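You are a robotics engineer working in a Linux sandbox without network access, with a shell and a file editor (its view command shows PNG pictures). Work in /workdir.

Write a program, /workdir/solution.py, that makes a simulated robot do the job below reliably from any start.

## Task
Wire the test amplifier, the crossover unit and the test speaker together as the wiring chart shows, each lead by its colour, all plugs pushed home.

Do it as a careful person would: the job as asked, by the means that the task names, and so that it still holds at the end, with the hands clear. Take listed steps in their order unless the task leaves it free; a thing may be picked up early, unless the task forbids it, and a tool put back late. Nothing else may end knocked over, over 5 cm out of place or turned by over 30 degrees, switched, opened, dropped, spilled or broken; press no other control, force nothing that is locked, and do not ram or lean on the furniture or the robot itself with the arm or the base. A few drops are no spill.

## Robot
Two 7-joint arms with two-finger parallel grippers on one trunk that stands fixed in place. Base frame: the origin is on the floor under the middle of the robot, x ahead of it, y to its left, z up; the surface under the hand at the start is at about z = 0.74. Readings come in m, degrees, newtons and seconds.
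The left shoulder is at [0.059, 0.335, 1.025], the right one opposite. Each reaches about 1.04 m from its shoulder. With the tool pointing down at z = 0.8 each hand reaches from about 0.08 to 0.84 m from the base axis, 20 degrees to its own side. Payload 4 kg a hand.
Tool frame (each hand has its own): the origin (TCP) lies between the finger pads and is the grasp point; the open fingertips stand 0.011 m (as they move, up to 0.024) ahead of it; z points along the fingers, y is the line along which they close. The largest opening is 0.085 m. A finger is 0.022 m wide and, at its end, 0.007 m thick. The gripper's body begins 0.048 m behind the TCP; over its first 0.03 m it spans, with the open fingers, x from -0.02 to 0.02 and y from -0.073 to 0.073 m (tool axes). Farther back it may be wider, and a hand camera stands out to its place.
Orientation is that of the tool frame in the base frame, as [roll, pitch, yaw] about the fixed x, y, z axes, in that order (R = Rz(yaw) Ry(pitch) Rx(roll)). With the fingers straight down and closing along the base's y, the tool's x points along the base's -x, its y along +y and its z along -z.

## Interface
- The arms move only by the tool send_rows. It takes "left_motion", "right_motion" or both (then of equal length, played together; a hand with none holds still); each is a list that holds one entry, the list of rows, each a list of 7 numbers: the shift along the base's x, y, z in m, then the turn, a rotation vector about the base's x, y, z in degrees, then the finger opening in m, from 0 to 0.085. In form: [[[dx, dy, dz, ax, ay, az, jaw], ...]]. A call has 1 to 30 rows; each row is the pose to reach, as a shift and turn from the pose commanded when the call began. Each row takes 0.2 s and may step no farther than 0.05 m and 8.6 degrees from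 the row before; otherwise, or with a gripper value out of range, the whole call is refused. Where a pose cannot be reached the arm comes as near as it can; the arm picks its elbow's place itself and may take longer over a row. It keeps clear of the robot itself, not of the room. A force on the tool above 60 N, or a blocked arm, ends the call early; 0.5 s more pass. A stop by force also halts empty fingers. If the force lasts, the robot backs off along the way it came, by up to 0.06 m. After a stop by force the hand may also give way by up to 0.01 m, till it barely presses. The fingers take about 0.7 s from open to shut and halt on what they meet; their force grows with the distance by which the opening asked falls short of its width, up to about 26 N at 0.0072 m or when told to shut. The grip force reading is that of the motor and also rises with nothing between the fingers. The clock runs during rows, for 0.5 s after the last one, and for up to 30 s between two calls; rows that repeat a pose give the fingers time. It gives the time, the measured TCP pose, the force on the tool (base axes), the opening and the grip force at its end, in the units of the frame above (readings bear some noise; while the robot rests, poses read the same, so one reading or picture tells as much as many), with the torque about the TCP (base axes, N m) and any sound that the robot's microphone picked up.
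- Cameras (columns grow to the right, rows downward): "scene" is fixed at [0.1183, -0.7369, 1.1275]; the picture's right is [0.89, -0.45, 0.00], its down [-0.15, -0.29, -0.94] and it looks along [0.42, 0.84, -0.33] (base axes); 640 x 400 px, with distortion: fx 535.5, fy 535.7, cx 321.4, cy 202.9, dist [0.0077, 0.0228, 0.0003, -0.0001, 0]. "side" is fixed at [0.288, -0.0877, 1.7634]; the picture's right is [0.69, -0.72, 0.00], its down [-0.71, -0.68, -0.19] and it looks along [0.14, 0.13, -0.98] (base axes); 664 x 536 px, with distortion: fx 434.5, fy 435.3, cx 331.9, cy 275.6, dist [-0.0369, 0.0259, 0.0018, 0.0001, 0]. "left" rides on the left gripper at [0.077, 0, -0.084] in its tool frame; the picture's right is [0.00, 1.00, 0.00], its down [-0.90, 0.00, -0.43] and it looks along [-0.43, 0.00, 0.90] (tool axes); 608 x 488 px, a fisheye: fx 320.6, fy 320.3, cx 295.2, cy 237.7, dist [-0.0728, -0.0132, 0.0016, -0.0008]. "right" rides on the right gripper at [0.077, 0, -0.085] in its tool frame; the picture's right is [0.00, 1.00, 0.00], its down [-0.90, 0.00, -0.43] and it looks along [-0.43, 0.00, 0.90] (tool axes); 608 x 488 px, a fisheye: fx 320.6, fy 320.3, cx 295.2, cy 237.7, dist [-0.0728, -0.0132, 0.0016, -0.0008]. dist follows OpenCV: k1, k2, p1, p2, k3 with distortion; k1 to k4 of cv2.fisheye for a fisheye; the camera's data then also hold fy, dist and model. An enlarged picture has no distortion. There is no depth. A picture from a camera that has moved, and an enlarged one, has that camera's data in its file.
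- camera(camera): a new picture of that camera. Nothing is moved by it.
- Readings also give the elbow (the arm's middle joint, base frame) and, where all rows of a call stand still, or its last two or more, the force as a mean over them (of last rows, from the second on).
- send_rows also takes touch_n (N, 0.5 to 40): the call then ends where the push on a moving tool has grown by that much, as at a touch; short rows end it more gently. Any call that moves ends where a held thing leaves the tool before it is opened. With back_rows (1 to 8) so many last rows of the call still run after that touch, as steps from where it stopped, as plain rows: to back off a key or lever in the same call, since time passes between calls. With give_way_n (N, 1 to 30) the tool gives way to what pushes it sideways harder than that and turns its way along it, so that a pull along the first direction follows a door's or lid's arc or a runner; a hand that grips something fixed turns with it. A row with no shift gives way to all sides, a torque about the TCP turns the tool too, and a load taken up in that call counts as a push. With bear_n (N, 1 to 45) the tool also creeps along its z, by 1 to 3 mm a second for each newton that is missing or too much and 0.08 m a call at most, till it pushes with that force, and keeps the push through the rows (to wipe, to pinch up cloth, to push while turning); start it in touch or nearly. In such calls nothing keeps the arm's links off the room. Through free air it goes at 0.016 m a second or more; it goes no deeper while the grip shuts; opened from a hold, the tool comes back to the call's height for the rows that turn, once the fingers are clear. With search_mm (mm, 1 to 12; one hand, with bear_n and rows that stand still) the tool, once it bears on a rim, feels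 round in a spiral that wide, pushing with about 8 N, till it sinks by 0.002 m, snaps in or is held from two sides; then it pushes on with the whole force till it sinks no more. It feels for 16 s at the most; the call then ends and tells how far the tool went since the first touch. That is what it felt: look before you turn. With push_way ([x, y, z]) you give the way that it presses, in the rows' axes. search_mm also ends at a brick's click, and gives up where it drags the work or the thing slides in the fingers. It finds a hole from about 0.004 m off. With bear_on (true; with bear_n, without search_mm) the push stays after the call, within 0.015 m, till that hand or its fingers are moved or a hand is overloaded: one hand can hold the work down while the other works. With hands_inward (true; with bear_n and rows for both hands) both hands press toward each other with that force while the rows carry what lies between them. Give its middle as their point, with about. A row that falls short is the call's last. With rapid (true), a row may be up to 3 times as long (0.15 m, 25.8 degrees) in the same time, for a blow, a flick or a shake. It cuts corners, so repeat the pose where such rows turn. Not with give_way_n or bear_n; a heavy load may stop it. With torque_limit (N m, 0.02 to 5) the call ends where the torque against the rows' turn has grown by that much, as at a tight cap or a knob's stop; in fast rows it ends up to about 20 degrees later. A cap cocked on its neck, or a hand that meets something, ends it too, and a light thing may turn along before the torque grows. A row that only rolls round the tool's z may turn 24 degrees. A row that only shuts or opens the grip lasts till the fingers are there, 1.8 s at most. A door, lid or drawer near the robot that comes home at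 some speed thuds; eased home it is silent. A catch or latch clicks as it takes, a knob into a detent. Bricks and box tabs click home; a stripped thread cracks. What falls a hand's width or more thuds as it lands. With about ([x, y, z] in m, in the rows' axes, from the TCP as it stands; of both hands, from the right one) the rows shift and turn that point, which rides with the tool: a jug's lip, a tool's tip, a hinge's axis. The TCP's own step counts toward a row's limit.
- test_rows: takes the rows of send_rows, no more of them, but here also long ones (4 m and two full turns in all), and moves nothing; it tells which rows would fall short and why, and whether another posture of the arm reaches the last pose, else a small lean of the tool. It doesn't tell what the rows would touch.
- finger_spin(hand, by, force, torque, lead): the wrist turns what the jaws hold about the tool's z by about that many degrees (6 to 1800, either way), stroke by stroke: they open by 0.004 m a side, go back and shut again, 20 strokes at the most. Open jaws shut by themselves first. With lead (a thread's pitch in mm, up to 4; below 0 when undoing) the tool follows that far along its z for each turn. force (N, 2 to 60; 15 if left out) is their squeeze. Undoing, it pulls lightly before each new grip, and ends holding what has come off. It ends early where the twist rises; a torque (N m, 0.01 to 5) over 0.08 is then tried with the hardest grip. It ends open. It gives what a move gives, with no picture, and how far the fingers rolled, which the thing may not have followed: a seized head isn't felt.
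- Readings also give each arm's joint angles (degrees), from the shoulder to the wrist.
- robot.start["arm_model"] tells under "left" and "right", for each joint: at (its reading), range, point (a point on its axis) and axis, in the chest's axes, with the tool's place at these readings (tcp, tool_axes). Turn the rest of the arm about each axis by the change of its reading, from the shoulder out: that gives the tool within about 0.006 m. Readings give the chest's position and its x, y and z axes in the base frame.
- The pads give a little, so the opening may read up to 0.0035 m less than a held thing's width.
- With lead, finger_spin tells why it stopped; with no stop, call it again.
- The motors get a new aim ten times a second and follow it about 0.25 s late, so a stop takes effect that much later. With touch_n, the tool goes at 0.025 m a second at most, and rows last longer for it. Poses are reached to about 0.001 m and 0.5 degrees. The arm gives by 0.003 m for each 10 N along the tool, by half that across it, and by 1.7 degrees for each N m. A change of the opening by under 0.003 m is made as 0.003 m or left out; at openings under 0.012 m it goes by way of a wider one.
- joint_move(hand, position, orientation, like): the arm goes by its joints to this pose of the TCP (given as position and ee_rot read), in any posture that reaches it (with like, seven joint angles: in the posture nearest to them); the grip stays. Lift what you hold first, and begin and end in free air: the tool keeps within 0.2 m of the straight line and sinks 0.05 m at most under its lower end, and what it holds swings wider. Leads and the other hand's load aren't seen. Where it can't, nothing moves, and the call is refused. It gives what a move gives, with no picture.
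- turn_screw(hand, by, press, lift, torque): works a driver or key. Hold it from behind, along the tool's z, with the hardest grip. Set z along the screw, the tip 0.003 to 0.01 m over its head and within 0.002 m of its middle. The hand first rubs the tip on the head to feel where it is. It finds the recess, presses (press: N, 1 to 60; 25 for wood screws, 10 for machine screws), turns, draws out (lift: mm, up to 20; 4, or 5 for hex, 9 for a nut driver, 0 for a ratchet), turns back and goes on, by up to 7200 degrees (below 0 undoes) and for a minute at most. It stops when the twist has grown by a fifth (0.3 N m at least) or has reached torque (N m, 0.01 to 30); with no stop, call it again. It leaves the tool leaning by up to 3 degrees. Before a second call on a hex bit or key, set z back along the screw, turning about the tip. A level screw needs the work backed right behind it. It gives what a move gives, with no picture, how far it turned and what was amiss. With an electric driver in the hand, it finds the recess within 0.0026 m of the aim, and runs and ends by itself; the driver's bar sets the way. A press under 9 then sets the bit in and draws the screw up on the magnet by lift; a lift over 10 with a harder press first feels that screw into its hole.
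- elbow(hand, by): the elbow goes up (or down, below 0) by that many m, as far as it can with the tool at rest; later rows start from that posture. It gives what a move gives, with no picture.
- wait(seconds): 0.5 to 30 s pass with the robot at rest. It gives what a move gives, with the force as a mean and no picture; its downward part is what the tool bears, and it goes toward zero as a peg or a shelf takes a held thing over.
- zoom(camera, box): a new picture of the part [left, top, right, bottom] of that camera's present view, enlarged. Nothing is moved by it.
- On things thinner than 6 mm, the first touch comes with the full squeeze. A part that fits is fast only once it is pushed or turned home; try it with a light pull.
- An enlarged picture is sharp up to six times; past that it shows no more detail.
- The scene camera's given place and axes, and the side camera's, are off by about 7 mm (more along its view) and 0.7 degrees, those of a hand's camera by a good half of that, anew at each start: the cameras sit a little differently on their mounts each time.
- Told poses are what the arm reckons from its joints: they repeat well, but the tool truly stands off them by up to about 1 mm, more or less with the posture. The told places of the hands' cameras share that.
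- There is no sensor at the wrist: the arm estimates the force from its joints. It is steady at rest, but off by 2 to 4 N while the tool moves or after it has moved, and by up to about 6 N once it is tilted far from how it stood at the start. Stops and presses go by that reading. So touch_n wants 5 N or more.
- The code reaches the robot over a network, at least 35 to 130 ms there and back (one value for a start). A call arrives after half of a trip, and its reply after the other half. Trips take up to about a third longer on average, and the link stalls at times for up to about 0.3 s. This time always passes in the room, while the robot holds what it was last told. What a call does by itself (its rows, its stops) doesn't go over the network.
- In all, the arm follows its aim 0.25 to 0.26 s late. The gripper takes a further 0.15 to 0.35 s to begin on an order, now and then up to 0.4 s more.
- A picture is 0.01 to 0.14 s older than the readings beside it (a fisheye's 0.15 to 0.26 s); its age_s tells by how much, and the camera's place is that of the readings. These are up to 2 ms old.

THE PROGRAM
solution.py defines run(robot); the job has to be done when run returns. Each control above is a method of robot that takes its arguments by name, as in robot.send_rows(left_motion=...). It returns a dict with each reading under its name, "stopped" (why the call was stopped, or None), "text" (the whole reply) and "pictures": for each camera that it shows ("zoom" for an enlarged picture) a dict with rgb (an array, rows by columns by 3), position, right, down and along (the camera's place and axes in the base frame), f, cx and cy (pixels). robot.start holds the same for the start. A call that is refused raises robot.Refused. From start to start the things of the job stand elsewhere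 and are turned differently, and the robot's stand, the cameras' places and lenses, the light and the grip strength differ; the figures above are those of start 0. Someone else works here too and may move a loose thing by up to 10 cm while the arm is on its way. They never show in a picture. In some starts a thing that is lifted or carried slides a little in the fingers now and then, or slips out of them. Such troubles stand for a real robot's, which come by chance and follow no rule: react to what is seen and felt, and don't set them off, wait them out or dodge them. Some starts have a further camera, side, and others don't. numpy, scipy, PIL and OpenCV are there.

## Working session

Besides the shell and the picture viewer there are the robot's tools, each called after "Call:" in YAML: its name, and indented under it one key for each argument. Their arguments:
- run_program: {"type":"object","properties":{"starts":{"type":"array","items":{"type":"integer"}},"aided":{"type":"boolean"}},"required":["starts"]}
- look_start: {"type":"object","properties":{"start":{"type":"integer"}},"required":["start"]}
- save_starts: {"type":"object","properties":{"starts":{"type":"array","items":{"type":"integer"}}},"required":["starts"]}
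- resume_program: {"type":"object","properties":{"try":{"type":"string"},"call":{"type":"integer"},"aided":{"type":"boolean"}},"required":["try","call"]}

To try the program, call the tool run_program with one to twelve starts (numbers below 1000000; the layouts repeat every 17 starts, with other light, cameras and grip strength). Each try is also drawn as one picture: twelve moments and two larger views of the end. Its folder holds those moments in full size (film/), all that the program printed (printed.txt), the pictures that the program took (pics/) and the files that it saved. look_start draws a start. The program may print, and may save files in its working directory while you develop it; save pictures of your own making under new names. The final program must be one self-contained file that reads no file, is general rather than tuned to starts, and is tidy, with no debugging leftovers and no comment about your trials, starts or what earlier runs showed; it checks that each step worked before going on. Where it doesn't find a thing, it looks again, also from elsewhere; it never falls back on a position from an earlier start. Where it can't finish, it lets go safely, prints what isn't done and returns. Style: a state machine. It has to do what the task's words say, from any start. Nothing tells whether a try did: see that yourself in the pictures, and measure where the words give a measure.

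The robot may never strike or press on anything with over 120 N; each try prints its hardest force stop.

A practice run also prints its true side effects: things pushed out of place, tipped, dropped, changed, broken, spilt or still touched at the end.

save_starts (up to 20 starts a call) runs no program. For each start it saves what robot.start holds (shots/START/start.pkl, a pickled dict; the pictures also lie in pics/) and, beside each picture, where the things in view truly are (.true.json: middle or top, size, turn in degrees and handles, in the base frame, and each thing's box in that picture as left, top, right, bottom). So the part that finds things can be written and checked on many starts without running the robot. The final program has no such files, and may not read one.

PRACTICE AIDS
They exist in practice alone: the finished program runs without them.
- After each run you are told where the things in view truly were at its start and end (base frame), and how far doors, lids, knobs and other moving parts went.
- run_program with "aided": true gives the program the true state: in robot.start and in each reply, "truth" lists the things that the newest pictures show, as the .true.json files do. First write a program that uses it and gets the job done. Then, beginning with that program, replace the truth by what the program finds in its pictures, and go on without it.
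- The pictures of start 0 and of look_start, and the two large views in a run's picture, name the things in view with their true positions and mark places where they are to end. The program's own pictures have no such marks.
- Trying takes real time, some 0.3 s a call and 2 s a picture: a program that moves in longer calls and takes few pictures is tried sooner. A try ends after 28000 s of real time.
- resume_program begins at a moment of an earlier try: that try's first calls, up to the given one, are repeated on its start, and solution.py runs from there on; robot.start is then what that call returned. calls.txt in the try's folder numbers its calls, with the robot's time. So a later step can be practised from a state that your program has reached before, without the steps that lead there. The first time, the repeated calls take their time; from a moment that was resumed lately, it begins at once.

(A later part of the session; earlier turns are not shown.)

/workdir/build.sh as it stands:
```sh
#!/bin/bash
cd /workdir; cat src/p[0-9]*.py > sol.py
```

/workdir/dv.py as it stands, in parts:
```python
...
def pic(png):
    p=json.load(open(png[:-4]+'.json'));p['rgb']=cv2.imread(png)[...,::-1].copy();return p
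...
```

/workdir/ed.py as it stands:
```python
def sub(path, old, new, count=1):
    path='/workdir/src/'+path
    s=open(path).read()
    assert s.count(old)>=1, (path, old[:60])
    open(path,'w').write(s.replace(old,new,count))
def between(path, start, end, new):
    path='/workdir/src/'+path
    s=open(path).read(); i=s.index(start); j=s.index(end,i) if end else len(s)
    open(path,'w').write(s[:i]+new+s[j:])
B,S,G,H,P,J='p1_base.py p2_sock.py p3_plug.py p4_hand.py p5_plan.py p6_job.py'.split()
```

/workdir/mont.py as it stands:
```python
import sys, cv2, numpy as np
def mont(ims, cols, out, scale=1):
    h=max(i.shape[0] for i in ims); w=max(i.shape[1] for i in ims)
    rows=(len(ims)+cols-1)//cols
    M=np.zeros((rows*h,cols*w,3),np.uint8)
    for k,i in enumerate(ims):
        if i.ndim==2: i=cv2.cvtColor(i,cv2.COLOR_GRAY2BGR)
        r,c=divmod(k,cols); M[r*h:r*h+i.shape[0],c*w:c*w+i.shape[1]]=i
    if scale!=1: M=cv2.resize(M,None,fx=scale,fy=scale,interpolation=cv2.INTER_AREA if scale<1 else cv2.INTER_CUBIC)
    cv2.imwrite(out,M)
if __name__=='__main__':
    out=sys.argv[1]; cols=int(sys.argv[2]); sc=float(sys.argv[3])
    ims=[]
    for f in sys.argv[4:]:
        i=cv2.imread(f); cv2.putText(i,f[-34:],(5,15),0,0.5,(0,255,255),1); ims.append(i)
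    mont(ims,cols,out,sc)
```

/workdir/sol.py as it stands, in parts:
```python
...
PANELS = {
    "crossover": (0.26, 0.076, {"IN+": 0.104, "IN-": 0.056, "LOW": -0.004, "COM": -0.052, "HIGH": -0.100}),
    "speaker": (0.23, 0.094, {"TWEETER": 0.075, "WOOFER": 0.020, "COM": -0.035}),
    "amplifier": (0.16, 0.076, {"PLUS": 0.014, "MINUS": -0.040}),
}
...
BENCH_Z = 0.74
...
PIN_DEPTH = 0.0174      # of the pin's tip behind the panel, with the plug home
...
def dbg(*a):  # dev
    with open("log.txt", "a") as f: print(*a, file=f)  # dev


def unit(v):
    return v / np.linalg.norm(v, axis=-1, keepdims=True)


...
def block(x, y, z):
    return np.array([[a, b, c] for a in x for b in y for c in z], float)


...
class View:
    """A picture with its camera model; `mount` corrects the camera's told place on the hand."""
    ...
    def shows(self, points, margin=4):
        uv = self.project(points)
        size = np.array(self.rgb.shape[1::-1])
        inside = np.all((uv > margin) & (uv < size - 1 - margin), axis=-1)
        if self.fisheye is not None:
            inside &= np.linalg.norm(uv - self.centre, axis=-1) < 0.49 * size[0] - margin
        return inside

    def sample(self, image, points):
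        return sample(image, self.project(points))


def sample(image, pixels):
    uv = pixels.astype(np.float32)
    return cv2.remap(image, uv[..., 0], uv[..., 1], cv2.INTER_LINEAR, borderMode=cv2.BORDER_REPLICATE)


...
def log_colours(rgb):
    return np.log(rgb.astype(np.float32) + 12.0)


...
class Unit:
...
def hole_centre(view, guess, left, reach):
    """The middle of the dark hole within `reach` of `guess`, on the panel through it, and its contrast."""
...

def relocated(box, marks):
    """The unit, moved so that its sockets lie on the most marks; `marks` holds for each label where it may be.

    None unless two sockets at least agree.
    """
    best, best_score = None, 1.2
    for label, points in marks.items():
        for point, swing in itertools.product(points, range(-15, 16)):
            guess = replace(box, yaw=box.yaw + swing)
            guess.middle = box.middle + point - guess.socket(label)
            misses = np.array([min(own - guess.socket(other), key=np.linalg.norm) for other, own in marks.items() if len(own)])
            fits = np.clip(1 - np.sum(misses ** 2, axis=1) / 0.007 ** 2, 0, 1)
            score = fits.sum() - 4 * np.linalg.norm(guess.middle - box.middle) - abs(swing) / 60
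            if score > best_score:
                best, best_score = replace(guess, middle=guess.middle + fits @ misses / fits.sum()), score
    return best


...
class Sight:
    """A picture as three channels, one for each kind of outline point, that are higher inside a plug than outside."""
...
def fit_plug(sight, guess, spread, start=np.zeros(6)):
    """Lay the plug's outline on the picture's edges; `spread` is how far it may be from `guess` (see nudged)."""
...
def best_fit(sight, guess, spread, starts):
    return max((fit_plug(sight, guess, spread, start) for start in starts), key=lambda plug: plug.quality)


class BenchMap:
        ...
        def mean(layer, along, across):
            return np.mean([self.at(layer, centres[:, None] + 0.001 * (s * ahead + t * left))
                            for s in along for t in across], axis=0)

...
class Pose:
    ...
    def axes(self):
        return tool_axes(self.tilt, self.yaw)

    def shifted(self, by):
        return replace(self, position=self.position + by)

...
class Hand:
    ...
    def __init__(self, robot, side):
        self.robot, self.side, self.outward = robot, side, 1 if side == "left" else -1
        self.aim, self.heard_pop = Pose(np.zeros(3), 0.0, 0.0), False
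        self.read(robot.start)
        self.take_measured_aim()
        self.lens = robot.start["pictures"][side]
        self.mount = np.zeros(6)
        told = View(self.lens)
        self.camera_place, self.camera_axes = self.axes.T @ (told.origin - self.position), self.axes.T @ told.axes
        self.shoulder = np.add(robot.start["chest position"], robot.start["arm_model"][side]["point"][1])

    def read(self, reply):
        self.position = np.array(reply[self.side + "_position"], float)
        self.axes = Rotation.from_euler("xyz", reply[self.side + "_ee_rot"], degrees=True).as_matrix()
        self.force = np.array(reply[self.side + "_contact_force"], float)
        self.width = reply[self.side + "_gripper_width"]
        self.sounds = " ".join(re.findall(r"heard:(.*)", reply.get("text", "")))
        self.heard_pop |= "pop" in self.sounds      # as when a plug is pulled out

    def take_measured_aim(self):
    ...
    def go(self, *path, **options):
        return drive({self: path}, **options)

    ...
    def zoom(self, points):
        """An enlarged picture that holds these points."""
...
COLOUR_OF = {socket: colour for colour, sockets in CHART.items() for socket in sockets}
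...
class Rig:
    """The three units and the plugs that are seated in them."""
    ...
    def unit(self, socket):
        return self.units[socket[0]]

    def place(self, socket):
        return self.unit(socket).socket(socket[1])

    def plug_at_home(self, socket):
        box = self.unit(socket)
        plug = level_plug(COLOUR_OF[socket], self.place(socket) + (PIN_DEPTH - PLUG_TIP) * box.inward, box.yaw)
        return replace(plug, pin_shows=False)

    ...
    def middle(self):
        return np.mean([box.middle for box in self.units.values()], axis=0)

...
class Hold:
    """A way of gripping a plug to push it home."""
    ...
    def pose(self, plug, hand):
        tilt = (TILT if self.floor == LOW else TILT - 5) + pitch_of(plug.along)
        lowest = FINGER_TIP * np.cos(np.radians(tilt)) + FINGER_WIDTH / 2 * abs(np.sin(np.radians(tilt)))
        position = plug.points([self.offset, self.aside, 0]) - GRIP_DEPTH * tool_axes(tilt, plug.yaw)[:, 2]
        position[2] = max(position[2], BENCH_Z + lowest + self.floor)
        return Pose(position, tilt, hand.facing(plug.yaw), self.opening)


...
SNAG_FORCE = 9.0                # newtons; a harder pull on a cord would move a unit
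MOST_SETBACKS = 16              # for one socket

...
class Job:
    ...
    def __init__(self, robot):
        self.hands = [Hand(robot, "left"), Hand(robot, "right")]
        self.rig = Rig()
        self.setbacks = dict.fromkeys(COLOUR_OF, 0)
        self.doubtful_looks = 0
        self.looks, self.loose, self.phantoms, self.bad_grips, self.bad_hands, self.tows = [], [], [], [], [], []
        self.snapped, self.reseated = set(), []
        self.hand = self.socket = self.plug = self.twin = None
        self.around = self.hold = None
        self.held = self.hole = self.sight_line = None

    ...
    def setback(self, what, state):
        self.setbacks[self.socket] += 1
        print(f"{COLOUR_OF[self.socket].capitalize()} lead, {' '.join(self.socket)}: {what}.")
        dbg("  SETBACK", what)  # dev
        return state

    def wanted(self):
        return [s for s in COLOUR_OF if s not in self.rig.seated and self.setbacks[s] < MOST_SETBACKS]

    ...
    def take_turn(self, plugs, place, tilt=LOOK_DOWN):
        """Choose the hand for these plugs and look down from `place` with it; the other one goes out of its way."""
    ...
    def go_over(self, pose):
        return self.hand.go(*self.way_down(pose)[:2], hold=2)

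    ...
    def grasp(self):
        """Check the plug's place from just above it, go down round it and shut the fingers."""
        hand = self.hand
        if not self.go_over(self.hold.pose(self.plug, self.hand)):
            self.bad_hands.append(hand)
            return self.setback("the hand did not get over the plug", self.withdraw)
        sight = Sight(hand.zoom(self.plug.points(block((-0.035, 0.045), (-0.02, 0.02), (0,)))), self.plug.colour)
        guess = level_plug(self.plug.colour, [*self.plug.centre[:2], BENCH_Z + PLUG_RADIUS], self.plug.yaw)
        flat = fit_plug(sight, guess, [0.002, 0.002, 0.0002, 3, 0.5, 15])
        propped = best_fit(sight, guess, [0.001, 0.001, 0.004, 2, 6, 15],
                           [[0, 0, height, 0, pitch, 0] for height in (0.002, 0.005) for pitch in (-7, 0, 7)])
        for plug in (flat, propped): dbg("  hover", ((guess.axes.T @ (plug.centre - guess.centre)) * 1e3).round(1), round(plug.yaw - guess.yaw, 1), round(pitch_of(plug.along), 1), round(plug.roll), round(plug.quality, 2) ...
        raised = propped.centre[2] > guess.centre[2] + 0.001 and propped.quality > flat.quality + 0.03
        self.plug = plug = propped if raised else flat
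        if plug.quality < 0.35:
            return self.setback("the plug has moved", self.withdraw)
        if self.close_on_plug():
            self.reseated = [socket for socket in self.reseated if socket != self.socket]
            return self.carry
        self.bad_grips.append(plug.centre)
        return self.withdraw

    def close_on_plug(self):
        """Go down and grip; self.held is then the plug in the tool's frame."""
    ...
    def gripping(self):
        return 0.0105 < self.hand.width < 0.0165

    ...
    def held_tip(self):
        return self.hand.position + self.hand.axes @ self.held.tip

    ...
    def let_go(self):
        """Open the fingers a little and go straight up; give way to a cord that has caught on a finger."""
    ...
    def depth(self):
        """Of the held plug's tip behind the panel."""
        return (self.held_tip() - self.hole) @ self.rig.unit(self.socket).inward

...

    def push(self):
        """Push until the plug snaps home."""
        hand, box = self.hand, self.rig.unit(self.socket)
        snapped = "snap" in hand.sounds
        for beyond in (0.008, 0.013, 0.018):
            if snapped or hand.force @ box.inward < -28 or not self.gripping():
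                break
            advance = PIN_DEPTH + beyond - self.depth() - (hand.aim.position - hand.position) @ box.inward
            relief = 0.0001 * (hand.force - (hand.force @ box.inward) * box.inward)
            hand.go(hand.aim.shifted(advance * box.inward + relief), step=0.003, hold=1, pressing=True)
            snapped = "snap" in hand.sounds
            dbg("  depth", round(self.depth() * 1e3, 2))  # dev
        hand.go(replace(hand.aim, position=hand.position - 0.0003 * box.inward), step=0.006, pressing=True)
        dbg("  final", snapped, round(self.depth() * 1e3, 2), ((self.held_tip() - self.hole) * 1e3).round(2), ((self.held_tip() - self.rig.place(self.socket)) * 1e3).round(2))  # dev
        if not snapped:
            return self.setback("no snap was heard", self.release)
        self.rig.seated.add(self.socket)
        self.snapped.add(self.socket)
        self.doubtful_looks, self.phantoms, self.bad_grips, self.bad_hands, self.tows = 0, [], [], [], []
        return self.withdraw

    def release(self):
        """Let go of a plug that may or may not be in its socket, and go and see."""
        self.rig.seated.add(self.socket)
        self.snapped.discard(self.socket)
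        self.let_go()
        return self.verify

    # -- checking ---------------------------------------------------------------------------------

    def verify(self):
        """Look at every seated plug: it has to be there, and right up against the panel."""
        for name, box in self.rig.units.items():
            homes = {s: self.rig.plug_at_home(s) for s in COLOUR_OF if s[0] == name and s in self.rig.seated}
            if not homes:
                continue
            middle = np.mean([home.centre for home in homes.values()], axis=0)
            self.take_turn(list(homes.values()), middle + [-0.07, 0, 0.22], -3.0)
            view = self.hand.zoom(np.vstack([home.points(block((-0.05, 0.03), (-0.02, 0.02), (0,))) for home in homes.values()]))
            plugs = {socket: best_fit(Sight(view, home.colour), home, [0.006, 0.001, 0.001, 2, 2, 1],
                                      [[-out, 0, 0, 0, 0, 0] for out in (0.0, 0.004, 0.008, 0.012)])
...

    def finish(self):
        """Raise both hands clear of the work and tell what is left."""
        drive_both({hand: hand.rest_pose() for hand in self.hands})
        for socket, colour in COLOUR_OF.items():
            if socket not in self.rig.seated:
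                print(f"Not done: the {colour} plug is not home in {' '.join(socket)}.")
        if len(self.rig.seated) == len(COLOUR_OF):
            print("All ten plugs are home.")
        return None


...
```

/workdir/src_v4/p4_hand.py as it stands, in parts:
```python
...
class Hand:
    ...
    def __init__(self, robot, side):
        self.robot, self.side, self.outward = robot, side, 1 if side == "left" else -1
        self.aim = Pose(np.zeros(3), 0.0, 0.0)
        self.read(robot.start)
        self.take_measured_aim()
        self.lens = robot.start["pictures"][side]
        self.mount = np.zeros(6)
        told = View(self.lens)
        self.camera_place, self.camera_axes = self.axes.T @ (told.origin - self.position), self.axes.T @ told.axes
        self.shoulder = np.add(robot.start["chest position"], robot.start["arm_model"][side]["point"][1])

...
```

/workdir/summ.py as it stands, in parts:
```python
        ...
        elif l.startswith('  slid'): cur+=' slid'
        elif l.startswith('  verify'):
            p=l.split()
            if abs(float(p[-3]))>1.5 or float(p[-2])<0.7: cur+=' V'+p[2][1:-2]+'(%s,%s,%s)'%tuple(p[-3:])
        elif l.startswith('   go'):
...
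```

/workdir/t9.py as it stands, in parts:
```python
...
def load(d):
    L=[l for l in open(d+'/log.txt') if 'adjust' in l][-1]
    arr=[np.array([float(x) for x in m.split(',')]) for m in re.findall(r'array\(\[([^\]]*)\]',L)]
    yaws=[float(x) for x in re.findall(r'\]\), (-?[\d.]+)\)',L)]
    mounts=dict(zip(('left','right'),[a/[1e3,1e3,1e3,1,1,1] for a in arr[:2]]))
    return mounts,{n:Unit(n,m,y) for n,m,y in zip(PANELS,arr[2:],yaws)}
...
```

View /workdir/view/a.png

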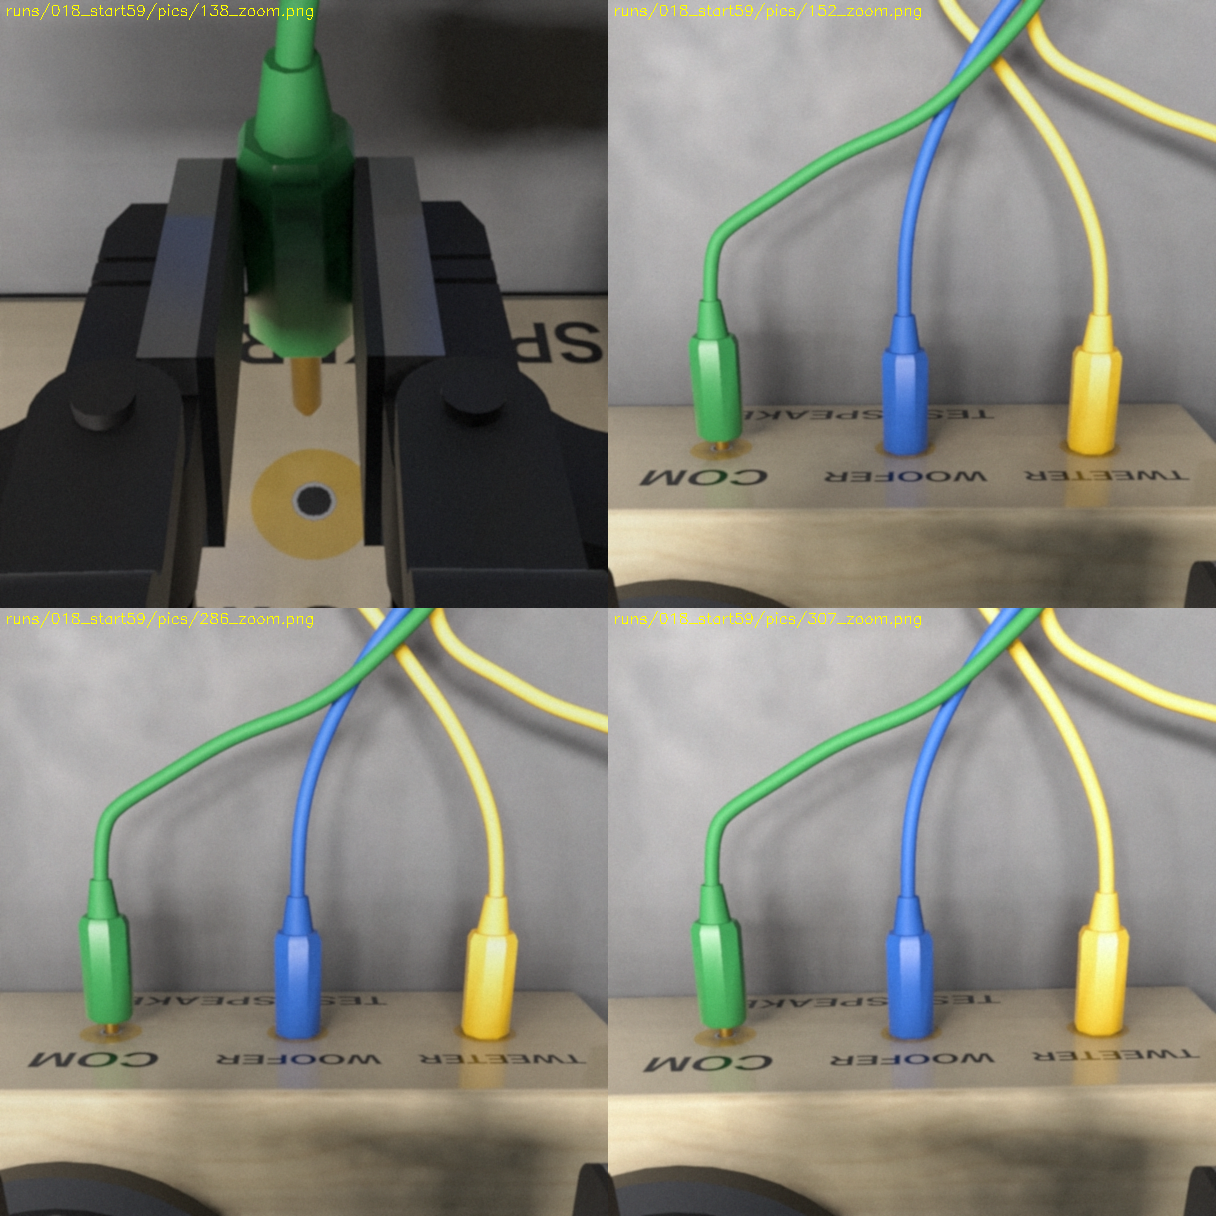

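```bash
cd /workdir && cat dv.py | head -40; cat runs/018_start59/pics/307_zoom.json | head -c 700; echo; grep adjust runs/018_start59/log.txt | tail -1; tail -12 runs/018_start59/calls.txt | cut -c1-160
```

```text
import json, glob, cv2, numpy as np, pickle, time
from mont import mont
def pic(png):
    p=json.load(open(png[:-4]+'.json'));p['rgb']=cv2.imread(png)[...,::-1].copy();return p
def draw(im,v,plug,col=(0,255,0),r=0):
    import sol
    l,n,k=sol.outline(v,plug)
    for p in v.project(plug.surface(l)): cv2.circle(im,tuple(int(q) for q in np.round(p)),r,col,-1)
{"position": [0.5666, -0.2884, 1.0028], "right": [-0.0034, 1.0, -0.004], "down": [0.9239, 0.0047, 0.3826], "along": [0.3826, -0.0023, -0.9239], "f": 822.8, "cx": 307.9, "cy": 456.6, "age_s": 0.231}
  adjust [8, 9, 6, 6, 6, 5] [array([-0.7, -1.3,  2.3,  0. ,  0.2,  0.1]), array([ 1.9,  4.7, -4.7, -0.3,  0.1,  0.2])] [(array([ 0.6592, -0.0386,  0.7819]), 0.4), (array([ 0.6382, -0.3048,  0.782 ]), -1.5), (array([0.6576, 0.1916, 0.7819]), 0.4)] [np.float64(0.2), np.float64(0.16), np.float64(0.14), np.float64(0.24), np.float64(0.09), np.float64(0.14)]
262 488.9 s zoom
263 491.8 s send_rows
264 491.9 s zoom
265 493.9 s send_rows
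266 494.0 s camera
267 498.9 s send_rows
268 498.9 s zoom
269 501.9 s send_rows
270 501.9 s zoom
271 504.7 s send_rows
272 504.8 s zoom
273 507.4 s send_rows
```

```bash
cd /workdir && cat > ex_edge.py <<'EOF'
import re,glob,sys,numpy as np,cv2
from dv import *
import sol
from sol import *
def parse(d):
    L=open(d+'/log.txt').read().split('\n')
    adj=[l for l in L if l.startswith('  adjust')][-1]
    arr=[np.array([float(v) for v in a.split(',')]) for a in re.findall(r'array\(\[([^\]]*)\]\)',adj)]
    yaws=[float(v) for v in re.findall(r'\]\), (-?[\d.]+)\)',adj)]
    mounts={'left':arr[0]*[1e-3,1e-3,1e-3,1,1,1],'right':arr[1]*[1e-3,1e-3,1e-3,1,1,1]}
    units={n:Unit(n,m,y) for n,m,y in zip(PANELS,arr[2:],yaws)}
    hands=[l.split()[1] for l in L if l.startswith('   go') and '] -3.0 0.0' in l][-3:]
    zs=sorted(glob.glob(d+'/pics/*_zoom.png'))[-3:]
    return [(View(pic(z),mounts[h]),units[n],z) for z,h,n in zip(zs,hands,PANELS)]

def edge_scores(view, box):
    width, height, _ = PANELS[box.name]
    light = cv2.GaussianBlur(log_colours(view.rgb).mean(-1), (0, 0), 0.8)
    across = np.linspace(-0.45, 0.45, 60) * width
    depths, swings = np.arange(-0.03, 0.03, 0.0002), np.arange(-8, 8.1, 0.25)
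    out=[]
    for z in (BENCH_Z, BENCH_Z+height):
        rows=[]
        for swing in swings:
            moved=replace(box,yaw=box.yaw+swing)
            points = np.append(box.middle[:2],z) + across[:, None, None]*moved.left + depths[:, None]*box.inward
            step = ndimage.gaussian_filter1d(view.sample(light, points), 1.5, axis=1, order=1)*view.shows(points)
            rows.append(step.mean(0))
        out.append(np.array(rows))
    return out,depths,swings
if __name__=='__main__':
    ims=[]
    for d in sys.argv[1:]:
        for view,box,z in parse(d):
            (b,t),depths,swings=edge_scores(view,box)
            rig=Rig(); rig.units={box.name:box}
            s=f'{d[-7:]} {box.name[:3]}'
            for e in (b,-b,t,-t):
                r,c=np.unravel_index(np.argmax(e),e.shape); s+=f' | {depths[c]*1e3:5.1f} {swings[r]:5.2f} {e[r,c]*100:4.1f}'
            outs=[]
            for lab in PANELS[box.name][2]:
                home=rig.plug_at_home((box.name,lab))
                p=best_fit(Sight(view,home.colour),home,[0.01,0.002,0.001,2,2,1],[[o,0,0,0,0,0] for o in (-0.004,0,0.004,0.008,0.012)])
                outs.append((p.centre-home.centre)@box.inward*1e3)
            print(s,' plugs',np.round(outs,1))
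            ims.append(z)
    open('/tmp/ims','w').write(' '.join(ims))
EOF
python3 ex_edge.py runs/018_start5[2379] runs/018_start6[0-7]; python3 mont.py view/a.png 4 0.55 $(cat /tmp/ims | cut -d' ' -f1-12)
```

```text
start52 cro |  24.0 -0.25  4.3 |   1.8  0.00  3.7 |   2.0 -0.25  8.5 |   3.6 -0.25  8.8  plugs [0.6 0.3 0.2 0.2 0.3]
start52 spe |   2.6  0.00  1.8 |  26.8 -0.50  2.9 | -10.8  0.25  3.5 | -13.8 -1.00  2.6  plugs [1.9 2.  2. ]
start52 amp |   6.4  0.00  3.4 |  24.6  0.25  7.5 |  -2.4 -0.25  5.9 |  -6.4  0.25  6.1  plugs [0.6 0.7]
start53 cro |  26.4  0.00  3.7 |   3.0  0.00  3.8 |   3.2  0.00  7.5 |   4.8  0.00  7.9  plugs [1.5 1.6 1.4 1.7 1.4]
start53 spe |   8.0 -0.25  2.3 |  27.6 -0.50  4.1 | -10.0  0.25  4.8 | -13.2 -0.50  4.0  plugs [1.4 1.5 1.5]
start53 amp |   6.8  0.25  3.2 |  25.8  0.50  7.1 |  -2.4  0.00  5.2 |  -6.6  0.50  5.4  plugs [0.9 1.1]
start57 cro |  26.0  0.00  4.3 |   2.6  0.00  4.4 |   2.6 -0.25  9.1 |   4.2  0.00  9.4  plugs [1.5 1.5 1.4 1.5 1.3]
start57 spe |   2.8  0.00  2.2 |  27.0 -0.25  3.4 | -10.0  0.50  3.9 | -13.4 -0.50  3.2  plugs [1.5 1.6 2. ]
start57 amp |   6.6  0.00  3.4 |  25.6  0.25  7.9 |  -2.8  0.00  5.4 |  -7.0  0.25  5.7  plugs [0.9 1. ]
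start59 cro |  25.6 -0.25  3.5 |   4.0 -0.25  2.2 |   3.6 -0.25  6.9 |   5.8 -0.25  7.1  plugs [2.  3.  2.7 2.9 2.6]
start59 spe |  17.4  3.00  1.5 |  19.0  3.00  0.8 |   5.0  3.25  3.1 |   2.0  2.50  2.7  plugs [12.8 15.8 14.3]
start59 amp |   7.4  0.00  3.0 |  27.2  0.25  6.9 |  -2.0  0.00  4.8 |  -6.2  0.25  5.5  plugs [1.4 1.6]
start60 cro |  24.6  0.00  4.0 |   1.4  0.00  4.0 |   2.2  0.00  8.8 |   3.6  0.00  9.3  plugs [0.7 0.8 0.6 0.9 0.8]
start60 spe |   1.4 -0.25  1.9 |  25.4 -0.75  3.2 | -11.2  0.00  3.3 | -14.2 -0.50  3.1  plugs [1.  0.9 1.1]
start60 amp |   6.8  0.25  3.2 |  26.0  0.50  7.7 |  -2.0  0.00  5.4 |  -6.2  0.50  5.7  plugs [1.5 1.8]
start61 cro |  26.6  0.25  3.9 |   2.8  0.25  4.6 |   3.2  0.25  8.3 |   4.8  0.25  8.6  plugs [1.2 1.5 1.6 1.9 2.3]
start61 spe |   2.4  0.00  1.7 |  26.4 -0.25  2.8 | -10.6  0.50  2.8 | -13.6 -0.25  2.7  plugs [1.  1.2 1.4]
start61 amp |   6.4  0.00  3.8 |  25.8  0.25  7.6 |  -2.6  0.00  6.1 |  -6.8  0.50  5.9  plugs [0.7 0.8]
start62 cro |  23.4  0.25  3.9 |   1.4  0.25  4.2 |   2.0  0.00  9.4 |   3.4  0.00  9.6  plugs [-0.2 -0.4 -0.2  0.1  0.4]
start65 cro |  25.6  0.00  4.2 |   2.6  0.00  3.9 |   2.6  0.00  8.1 |   4.2  0.00  8.3  plugs [0.8 1.2 1.1 1.2 1.2]
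start65 spe |   6.2 -0.50  2.2 |  26.4 -0.75  4.3 | -11.0  0.25  4.4 | -14.6 -0.75  4.2  plugs [ 9.7 -0.9 -1. ]
start66 cro |  25.8  0.00  4.2 |   2.4  0.00  4.6 |   2.8 -0.25  9.8 |   4.2 -0.25 10.0  plugs [0.9 0.9 0.6 0.4 0.8]
start66 spe |  29.2 -1.25  1.9 |  26.4 -0.50  3.5 | -10.8  0.50  3.3 | -13.8 -0.50  3.8  plugs [1.4 1.4 1.1]
start66 amp |   7.0  0.00  3.8 |  26.2  0.25  8.4 |  -2.0  0.00  5.8 |  -6.2  0.25  5.6  plugs [0.9 1. ]
start67 cro |  26.4  0.00  4.3 |   2.4  0.00  5.2 |   2.4 -0.25  8.4 |   3.8  0.00  8.5  plugs [0.9 0.9 0.7 0.9 0.8]
start67 spe |   7.4  0.00  2.7 |  27.2 -0.50  5.0 | -11.0  0.25  5.2 | -14.2 -0.25  4.4  plugs [0.9 1.1 1.5]
start67 amp |   7.4  0.00  3.1 |  27.0  0.25  7.4 |  -2.0 -0.25  5.8 |  -6.2  0.25  5.8  plugs [1.1 1. ]
```

View /workdir/view/a.png

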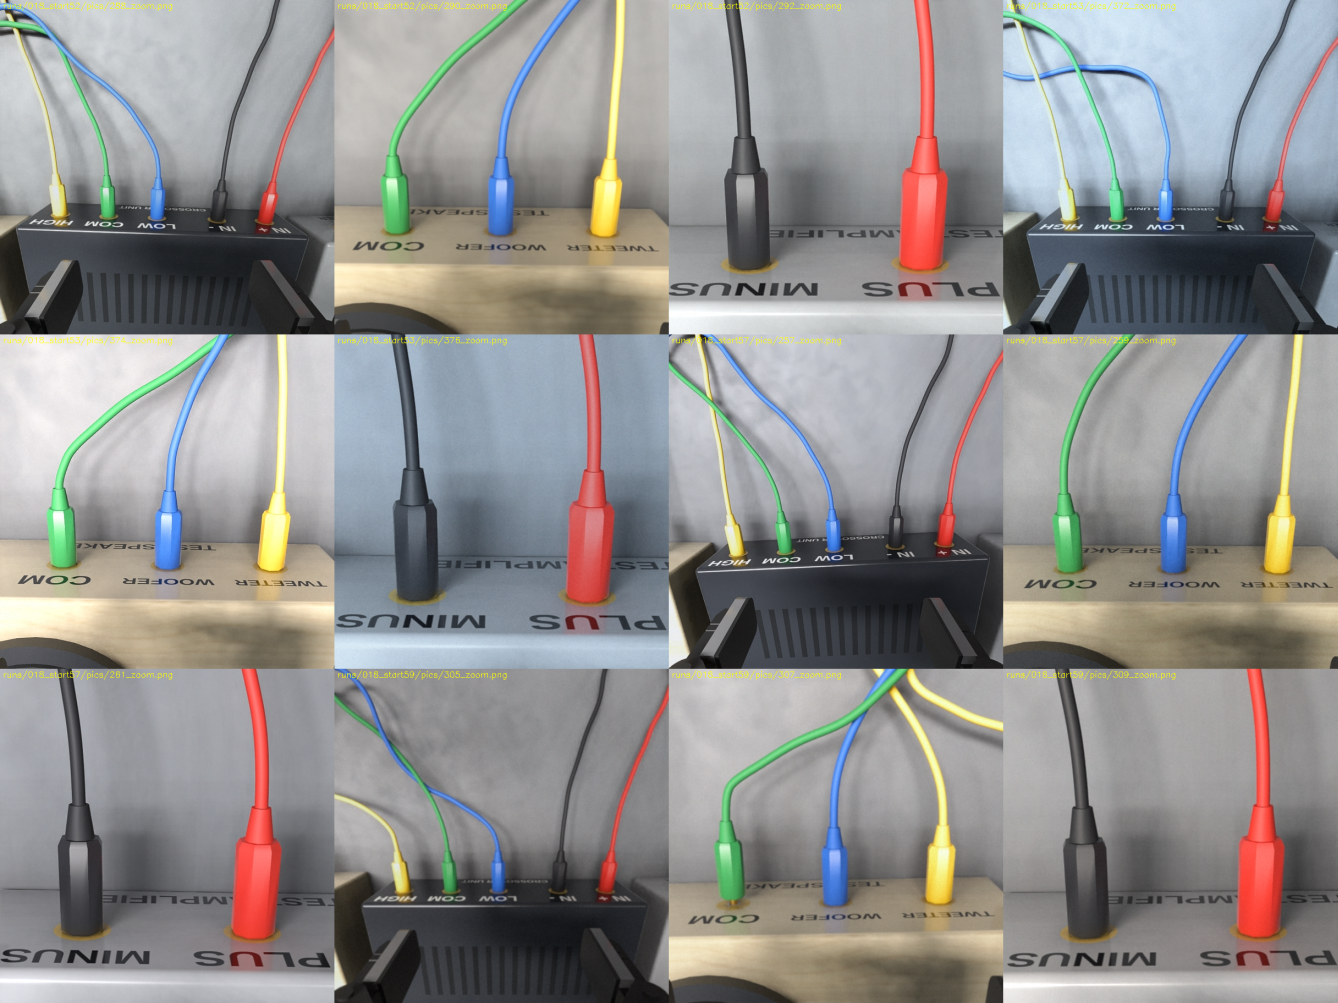

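```bash
cd /workdir && cat > /tmp/e3.py <<'EOF'
from ed import *
sub(H, '''        self.aim, self.heard_pop = Pose(np.zeros(3), 0.0, 0.0), False
''', '''        self.aim = Pose(np.zeros(3), 0.0, 0.0)
''')
sub(H, '''        self.heard_pop |= "pop" in self.sounds      # as when a plug is pulled out
''', '')
sub(S, '''def relocated(box, marks):''', '''def squared_up(view, box):
    """The unit, turned to fit the edges and the lines of print that run along its panel."""
    light = log_colours(view.rgb).mean(-1)
    across, depths = np.linspace(-0.5, 0.5, 150) * PANELS[box.name][0], np.arange(-0.02, 0.03, 0.0003)

    def sharpness(guess):
        points = guess.middle + across[:, None, None] * guess.left + depths[:, None] * guess.inward
        steps = ndimage.gaussian_filter1d(view.sample(light, points), 1.5, axis=1, order=1)
        return np.sum(np.mean(steps * view.shows(points), axis=0) ** 2)

    return max((replace(box, yaw=box.yaw + swing) for swing in np.arange(-10, 10.1, 0.2)), key=sharpness)


def relocated(box, marks):''')
between(J, "    def push(self):", "    def finish(self):", '''    def push(self):
        """Push until the plug snaps home. Its unit may slide back first, as far as the batten behind it."""
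        hand, box = self.hand, self.rig.unit(self.socket)
        for beyond in np.arange(0.008, 0.05, 0.005):
            advance = PIN_DEPTH + beyond - self.depth() - (hand.aim.position - hand.position) @ box.inward
            relief = 0.0001 * (hand.force - (hand.force @ box.inward) * box.inward)
            hand.go(hand.aim.shifted(advance * box.inward + relief), step=0.003, hold=1, pressing=True)
            snapped, firm = "snap" in hand.sounds, -hand.force @ box.inward > FIRM_PUSH
            dbg("  depth", round(self.depth() * 1e3, 2))  # dev
            if snapped or firm or not self.gripping() or self.depth() > PIN_DEPTH + MOST_SLIDE:
                break
        hand.go(replace(hand.aim, position=hand.position - 0.0003 * box.inward), step=0.006, pressing=True)
        dbg("  final", snapped, round(self.depth() * 1e3, 2), firm, ((self.held_tip() - self.hole) * 1e3).round(2), ((self.held_tip() - self.rig.place(self.socket)) * 1e3).round(2))  # dev
        slide = self.depth() - PIN_DEPTH - 0.002
        if snapped or firm:
            self.pushes[self.socket] += 1
        if slide > 0.002 and self.gripping():
            box.middle = box.middle + slide * box.inward
        if not snapped:
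            return self.setback("no snap was heard", self.release)
        self.doubtful_looks, self.phantoms, self.bad_grips, self.bad_hands, self.tows = 0, [], [], [], []
        self.rig.seated.add(self.socket)
        return self.release if slide > 0.002 else self.withdraw

    def release(self):
        """Let go of a plug that may or may not be home, and go and see."""
        self.rig.seated.add(self.socket)
        self.let_go()
        return self.verify

    # -- checking ---------------------------------------------------------------------------------

    def verify(self):
        """Look at every seated plug: it has to be there, and as far in as its neighbours."""
        for name in PANELS:
            sockets = [socket for socket in COLOUR_OF if socket[0] == name and socket in self.rig.seated]
            if not sockets:
                continue
            view, plugs = self.see_seated(sockets)
            box = self.rig.units[name]
            for self.socket in sockets:
                self.plug, pushes = plugs.get(self.socket), self.pushes[self.socket]
                if self.plug:
                    out = (self.rig.plug_at_home(self.socket).centre - self.plug.centre) @ box.inward
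                    dbg("  verify", self.socket, round(out * 1e3, 1), round(self.plug.quality, 2), pushes)  # dev
                    if pushes and out < 0.0016 + 0.0006 * min(pushes, 4):
                        continue
                empty = not self.plug and hole_centre(view, self.rig.place(self.socket), box.left, 0.002)[1] > 0.3
                if empty or self.setbacks[self.socket] >= MOST_SETBACKS:
                    self.rig.seated.remove(self.socket)
                    self.setback("the plug is not in the socket", None)
                elif self.plug:
                    return self.setback("the plug needs another push", self.reseat)
                else:
                    return self.setback("neither the plug nor the socket is seen", self.relocate)
        return self.choose if self.wanted() else self.finish

    def see_seated(self, sockets):
        """Find the plugs in these sockets of one unit, and from the deepest of them where the unit now stands."""
        homes = [self.rig.plug_at_home(socket) for socket in sockets]
        self.take_turn(homes, np.mean([home.centre for home in homes], axis=0) + [-0.07, 0, 0.22], -3.0)
        view = self.hand.zoom(np.vstack([home.points(block((-0.05, 0.04), (-0.035, 0.035), (0,))) for home in homes]))
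        box = self.rig.units[sockets[0][0]] = squared_up(view, self.rig.unit(sockets[0]))
        plugs, shifts = {}, []
        for socket in sockets:
            home = self.rig.plug_at_home(socket)
            sight = Sight(view, home.colour)
            fits = [fit_plug(sight, home, [0.006, 0.002, 0.001, 2, 2, 1], [along, 0, 0, 0, 0, 0])
                    for along in np.arange(-0.012, 0.009, 0.004)]
            plug = max(fits, key=lambda fit: fit.quality - 10 * np.linalg.norm(fit.centre - home.centre))
            if plug.quality > 0.4:
                plugs[socket] = plug
            if plug.quality > 0.6 and self.pushes[socket]:
                shifts.append(home.axes.T @ (plug.centre - home.centre))
        if shifts:
            deeper, aside, _ = np.sort(shifts, axis=0).T
            dbg("  unit", box.name, round(box.yaw, 1), (deeper * 1e3).round(1), (aside * 1e3).round(1))  # dev
            box.middle = (box.middle + max(deeper[-2 if len(deeper) > 2 else -1], -0.004) * box.inward
                          + np.median(aside) * box.left)
        return view, plugs

    def reseat(self):
        """Grip a plug that may be only part way in, to push it home."""
        self.hold, self.hole = Hold(-0.005, 0.026), self.rig.place(self.socket)
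        if self.go_over(self.hold.pose(self.plug, self.hand)) and self.close_on_plug():
            return self.push
        return self.release

''')
sub(J, '''        self.snapped, self.reseated = set(), []
''', '''        self.pushes = dict.fromkeys(COLOUR_OF, 0)       # that ended in a snap or a firm stop
''')
sub(J, '''            self.reseated = [socket for socket in self.reseated if socket != self.socket]
''', '''            self.pushes[self.socket] = 0
''')
sub(J, '''MOST_SETBACKS = 16''', '''FIRM_PUSH = 28.0                # newtons; more than a plug needs
MOST_SLIDE = 0.025              # of a unit, in one push
MOST_SETBACKS = 16''')
EOF
python3 /tmp/e3.py && ./build.sh && cat > ex_edge2.py <<'EOF'
from ex_edge import *
import time
for d in sys.argv[1:]:
    s=d[-7:]
    for view,box,z in parse(d):
        t=time.time(); b=squared_up(view,box); t1=time.time()-t
        rig=Rig(); rig.units={box.name:b}; outs=[]
        for lab in PANELS[box.name][2]:
            home=rig.plug_at_home((box.name,lab)); sight=Sight(view,home.colour)
            fits = [fit_plug(sight, home, [0.006, 0.002, 0.001, 2, 2, 1], [along, 0, 0, 0, 0, 0]) for along in np.arange(-0.012, 0.009, 0.004)]
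            p = max(fits, key=lambda fit: fit.quality - 10 * np.linalg.norm(fit.centre - home.centre))
            outs.append('%.1f'%((p.centre-home.centre)@b.inward*1e3)+('(%.2f)'%p.quality if p.quality<0.75 else ''))
        s+=f' | {box.name[:3]} {b.yaw-box.yaw:4.1f} '+' '.join(outs)
    print(s, '%.2f %.2f'%(t1,time.time()-t))
EOF
python3 ex_edge2.py runs/018_start5[235789] runs/018_start6[0167] runs/017_start{35,36,37,39,40,41,43,44,45,46,47,48} 2>&1 | tail -30
```

```text
start52 | cro -0.2 0.3 0.1 0.2 0.3 0.5(0.74) | spe -0.0 1.9 2.0 2.0 | amp  0.2 0.7 0.6 0.24 0.62
start53 | cro -0.0 1.5 1.6 1.4 1.7 1.4(0.68) | spe  0.2 1.7 1.6 1.4 | amp  0.2 1.0 1.0 0.26 0.60
start55 | cro -0.2 1.2 2.3 1.8 2.3 1.3(0.62) | spe  0.2 2.0 2.1 2.3 | amp  0.2 1.4 1.3 0.25 0.62
start57 | cro -0.2 1.2 1.3 1.1 1.7 1.5 | spe  0.2 1.7 1.7 1.9 | amp -0.0 0.9 1.0 0.28 0.62
start58 | cro  0.2 0.6 0.5 0.2 0.6 0.4 | spe  0.2 1.5 1.4 1.2 | amp -0.0 1.0 1.1 0.27 0.60
start59 | cro -0.2 2.0 2.8 2.7 3.0 3.0 | spe  3.0 7.9(0.28) 3.6(0.25) 12.3 | amp -0.0 1.4 1.6 0.27 0.64
start60 | cro -0.0 0.7 0.8 0.2 0.9 0.9 | spe -0.0 1.0 0.9 1.1 | amp  0.2 1.6 1.7 0.27 0.61
start61 | cro  0.2 1.6 1.7 1.2 1.7 2.0 | spe  0.2 1.2 1.3 1.3 | amp  0.2 0.8 0.6 0.22 0.59
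start66 | cro -0.2 0.7 0.7 0.6 0.6 1.1 | spe  0.2 1.6 1.5 1.0 | amp -0.0 0.9 1.0 0.26 0.60
start67 | cro -0.2 0.5 0.7 0.7 1.0 1.0(0.65) | spe  0.2 1.2 1.2 1.4 | amp  0.2 1.2 0.8 0.24 0.59
start35 | cro -0.4 0.9 0.9 0.6 1.2 0.9 | spe -0.0 1.6 1.6 1.6 | amp  0.2 1.6 1.5 0.25 0.63
start36 | cro  0.4 2.0 2.2 2.1 2.0 2.5 | spe  0.2 1.2 0.8 0.8 | amp  0.2 1.2 1.2 0.27 0.66
start37 | cro -0.0 1.4 1.4 1.2 1.6 1.3(0.60) | spe  0.2 0.6 0.4 0.8 | amp  0.2 1.3 1.4 0.20 0.54
start39 | cro -0.2 0.6 0.7 0.4 0.9 0.8 | spe -0.0 1.2 1.4 1.6 | amp  0.2 1.2 1.3 0.30 0.71
start40 | cro -0.8 1.4 2.6 2.5 2.5 2.7 | spe -0.0 0.4 0.4 0.6 | amp  0.2 1.1 1.1 0.26 0.64
start41 | cro -0.0 -0.3 -0.2 -0.4 0.3 0.4 | spe -0.2 1.4 1.9 2.2 | amp  0.2 -0.0 0.0 0.25 0.58
start43 | cro -0.2 -0.2 0.1 0.1 0.5 0.6(0.72) | spe  0.2 0.8 1.0 1.3 | amp  0.2 1.4 1.5 0.27 0.61
start44 | cro -0.4 1.1 1.5 1.1 1.5 1.3(0.54) | spe  0.4 1.0 1.0 0.7 | amp  0.2 1.3 1.0 0.29 0.66
start45 | cro -0.0 1.1 1.5 1.0 1.4 1.6 0.28 1.03
start46 | cro -1.2 11.5 11.4 11.1 11.9 11.6(0.61) | spe  0.2 1.2 1.4 1.7 0.24 0.75
start47 | cro -0.0 1.8 2.0 1.7 2.3 2.0 | spe -0.2 0.9 0.7 1.0 | amp -0.0 1.1 1.1 0.26 0.61
start48 | cro -0.0 0.9 1.1 0.4 1.2 1.4(0.75) | spe  0.4 -0.5 -0.3(0.74) -1.5(0.53) 0.25 0.79
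```

```bash
cd /workdir && cat > /tmp/e4.py <<'EOF'
from ed import *
between(J, '''        slide = self.depth() - PIN_DEPTH - 0.002''', '''    def release(self):''', '''        slide = self.depth() - PIN_DEPTH - 0.002
        slid = slide > 0.002 and self.gripping()
        if slid:
            box.middle = box.middle + slide * box.inward
        if not (snapped or firm):
            return self.setback("the plug did not snap in", self.release)
        self.pushes[self.socket] += 1
        self.rig.seated.add(self.socket)
        self.doubtful_looks, self.phantoms, self.bad_grips, self.bad_hands, self.tows = 0, [], [], [], []
        return self.withdraw if snapped and not slid else self.release

''')
EOF
python3 /tmp/e4.py && ./build.sh && cat sol.py - > solution.py <<'EOF'

class Job(Job):
    forced = False
    def verify(self):
        if not self.wanted() and not self.forced:
            self.forced = True
            for s in [("speaker", "COM"), ("speaker", "TWEETER"), ("crossover", "HIGH"), ("crossover", "IN+"), ("amplifier", "MINUS")]:
                self.pushes[s] = 0
        return super().verify()
EOF
sed -i "s/l.startswith('  verify')/l.startswith('  verify') and True/; s/if abs(float(p\[-3\]))>1.5 or float(p\[-2\])<0.7/if abs(float(p[-3]))>1.3 or float(p[-2])<0.6/" summ.py
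```

```text
(no output)
```

Call:
run_program:
  starts: [59,53,66]

```text
start 59: the program ran to its end; ended at 597 s after 331 calls; force stops 0; side effects: none; picture: runs/019_start59/film.png
truly, at the start (base frame, m): black lead middle [0.477, 0.045, 0.743]; black plug middle [0.575, 0.126, 0.747], turned -62.0 degrees; black plug middle [0.598, 0.084, 0.747], turned -62.0 degrees; red lead middle [0.439, 0.272, 0.743]; red plug middle [0.561, 0.237, 0.747], turned -117.0 degrees; red plug middle [0.54, 0.194, 0.747], turned -117.0 degrees; blue lead middle [0.427, -0.341, 0.743]; blue plug middle [0.548, -0.305, 0.747], turned -84.0 degrees; blue plug middle [0.553, -0.352, 0.747], turned -84.0 degrees; green lead middle [0.484, -0.039, 0.744]; green plug middle [0.604, 0.002, 0.747], turned -80.0 degrees; green plug middle [0.611, -0.045, 0.747], turned -85.0 degrees; yellow lead middle [0.421, -0.079, 0.744]; yellow plug middle [0.545, -0.107, 0.747], turned -110.0 degrees; yellow plug middle [0.527, -0.146, 0.747], turned -112.0 degrees; test amplifier middle [0.735, 0.195, 0.777], turned -90.0 degrees
truly, at the end (base frame, m): black lead middle [0.53, 0.084, 0.762]; black plug middle [0.649, 0.152, 0.782], turned -89.0 degrees; black plug middle [0.649, 0.019, 0.782], turned -90.0 degrees; red lead middle [0.53, 0.139, 0.761]; red plug middle [0.649, 0.206, 0.782], turned -89.0 degrees; red plug middle [0.649, 0.067, 0.782], turned -90.0 degrees; blue lead middle [0.547, -0.173, 0.771]; blue plug middle [0.649, -0.041, 0.782], turned -90.0 degrees; blue plug middle [0.65, -0.287, 0.782], turned -90.0 degrees; green lead middle [0.55, -0.206, 0.77]; green plug middle [0.649, -0.089, 0.782], turned -90.0 degrees; green plug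 middle [0.649, -0.341, 0.782], turned -91.0 degrees; yellow lead middle [0.553, -0.226, 0.766]; yellow plug middle [0.649, -0.137, 0.782], turned -90.0 degrees; yellow plug middle [0.649, -0.232, 0.782], turned -89.0 degrees; spike box middle [0.465, 0.51, 0.748], turned -6.0 degrees
Green lead, speaker COM: the plug has to be drawn into the open.
Red lead, crossover IN+: the plug has to be drawn into the open.
Red lead, crossover IN+: the plug needs another push.
Yellow lead, crossover HIGH: the plug needs another push.
Green lead, speaker COM: the plug needs another push.
Green lead, speaker COM: the plug did not snap in.
Green lead, speaker COM: the plug needs another push.
Yellow lead, speaker TWEETER: the plug needs another push.
Black lead, amplifier MINUS: the plug needs another push.
All ten plugs are home.

start 53: the program ran to its end; ended at 652 s after 357 calls; force stops 0; side effects: none; picture: runs/019_start53/film.png
truly, at the start (base frame, m): black lead middle [0.44, 0.206, 0.744]; black plug middle [0.552, 0.249, 0.747], turned -87.0 degrees; black plug middle [0.571, 0.206, 0.747], turned -78.0 degrees; red lead middle [0.46, 0.384, 0.743]; red plug middle [0.586, 0.37, 0.747], turned -107.0 degrees; red plug middle [0.572, 0.325, 0.747], turned -107.0 degrees; blue lead middle [0.479, -0.124, 0.745]; blue plug middle [0.594, -0.176, 0.747], turned -125.0 degrees; blue plug middle [0.566, -0.215, 0.747], turned -124.0 degrees; green lead middle [0.471, 0.147, 0.744]; green plug middle [0.596, 0.134, 0.747], turned -111.0 degrees; green plug middle [0.582, 0.083, 0.747], turned -106.0 degrees; yellow lead middle [0.456, -0.117, 0.744]; yellow plug middle [0.557, -0.044, 0.747], turned -67.0 degrees; yellow plug middle [0.58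, -0.083, 0.747], turned -68.0 degrees; test amplifier middle [0.735, 0.295, 0.777], turned -90.0 degrees
truly, at the end (base frame, m): black lead middle [0.53, 0.185, 0.761]; black plug middle [0.649, 0.253, 0.782], turned -90.0 degrees; black plug middle [0.649, 0.117, 0.782], turned -90.0 degrees; red lead middle [0.53, 0.235, 0.762]; red plug middle [0.649, 0.307, 0.782], turned -89.0 degrees; red plug middle [0.649, 0.165, 0.782], turned -90.0 degrees; blue lead middle [0.56, -0.062, 0.763]; blue plug middle [0.649, 0.057, 0.782], turned -90.0 degrees; blue plug middle [0.649, -0.189, 0.782], turned -91.0 degrees; green lead middle [0.546, -0.116, 0.763]; green plug middle [0.649, 0.009, 0.782], turned -90.0 degrees; green plug middle [0.649, -0.244, 0.782], turned -91.0 degrees; yellow lead middle [0.568, -0.062, 0.77]; yellow plug middle [0.649, -0.039, 0.782], turned -90.0 degrees; yellow plug middle [0.649, -0.134, 0.782], turned -90.0 degrees; black thumb nut middle [0.4, -0.43, 0.748], turned 90.0 degrees
Blue lead, crossover LOW: the plug has to be drawn into the open.
Blue lead, crossover LOW: the plug has to be drawn into the open.
Blue lead, crossover LOW: the plug has to be drawn into the open.
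Red lead, crossover IN+: the plug needs another push.
Red lead, crossover IN+: the plug needs another push.
Yellow lead, crossover HIGH: the plug needs another push.
Green lead, speaker COM: the plug needs another push.
Yellow lead, speaker TWEETER: the plug needs another push.
Black lead, amplifier MINUS: the plug needs another push.
All ten plugs are home.

start 66: the program ran to its end; ended at 573 s after 320 calls; force stops 0; side effects: none; picture: runs/019_start66/film.png
truly, at the start (base frame, m): black lead middle [0.476, 0.255, 0.743]; black plug middle [0.596, 0.296, 0.747], turned -82.0 degrees; black plug middle [0.603, 0.248, 0.747], turned -82.0 degrees; red lead middle [0.453, 0.347, 0.743]; red plug middle [0.556, 0.42, 0.747], turned -66.0 degrees; red plug middle [0.576, 0.377, 0.747], turned -66.0 degrees; blue lead middle [0.442, -0.069, 0.745]; blue plug middle [0.562, -0.123, 0.747], turned -122.0 degrees; blue plug middle [0.522, -0.162, 0.747], turned -122.0 degrees; green lead middle [0.473, 0.055, 0.743]; green plug middle [0.587, 0.111, 0.747], turned -75.0 degrees; green plug middle [0.599, 0.065, 0.747], turned -75.0 degrees; yellow lead middle [0.443, -0.105, 0.744]; yellow plug middle [0.532, -0.016, 0.747], turned -59.0 degrees; yellow plug middle [0.559, -0.056, 0.747], turned -54.0 degrees; test speaker middle [0.722, -0.159, 0.786], turned -97.0 degrees
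truly, at the end (base frame, m): black lead middle [0.53, 0.235, 0.761]; black plug middle [0.649, 0.303, 0.782], turned -90.0 degrees; black plug middle [0.649, 0.169, 0.782], turned -90.0 degrees; red lead middle [0.53, 0.286, 0.762]; red plug middle [0.649, 0.357, 0.782], turned -89.0 degrees; red plug middle [0.649, 0.217, 0.782], turned -90.0 degrees; blue lead middle [0.543, -0.025, 0.765]; blue plug middle [0.649, 0.109, 0.782], turned -90.0 degrees; blue plug middle [0.641, -0.132, 0.782], turned -96.0 degrees; green lead middle [0.536, -0.053, 0.765]; green plug middle [0.649, 0.061, 0.782], turned -90.0 degrees; green plug middle [0.635, -0.186, 0.782], turned -96.0 degrees; yellow lead middle [0.528, -0.035, 0.758]; yellow plug middle [0.649, 0.013, 0.782], turned -90.0 degrees; yellow plug middle [0.646, -0.077, 0.782], turned -95.0 degrees; black thumb nut middle [0.4, -0.38, 0.748], turned 90.0 degrees
Yellow lead, crossover HIGH: the plug is not where it was seen.
Yellow lead, crossover HIGH: the plug is not where it was seen.
Yellow lead, crossover HIGH: the plug has to be drawn into the open.
Red lead, crossover IN+: the plug needs another push.
Yellow lead, crossover HIGH: the plug needs another push.
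Green lead, speaker COM: the plug needs another push.
Yellow lead, speaker TWEETER: the plug needs another push.
Black lead, amplifier MINUS: the plug needs another push.
All ten plugs are home.
```

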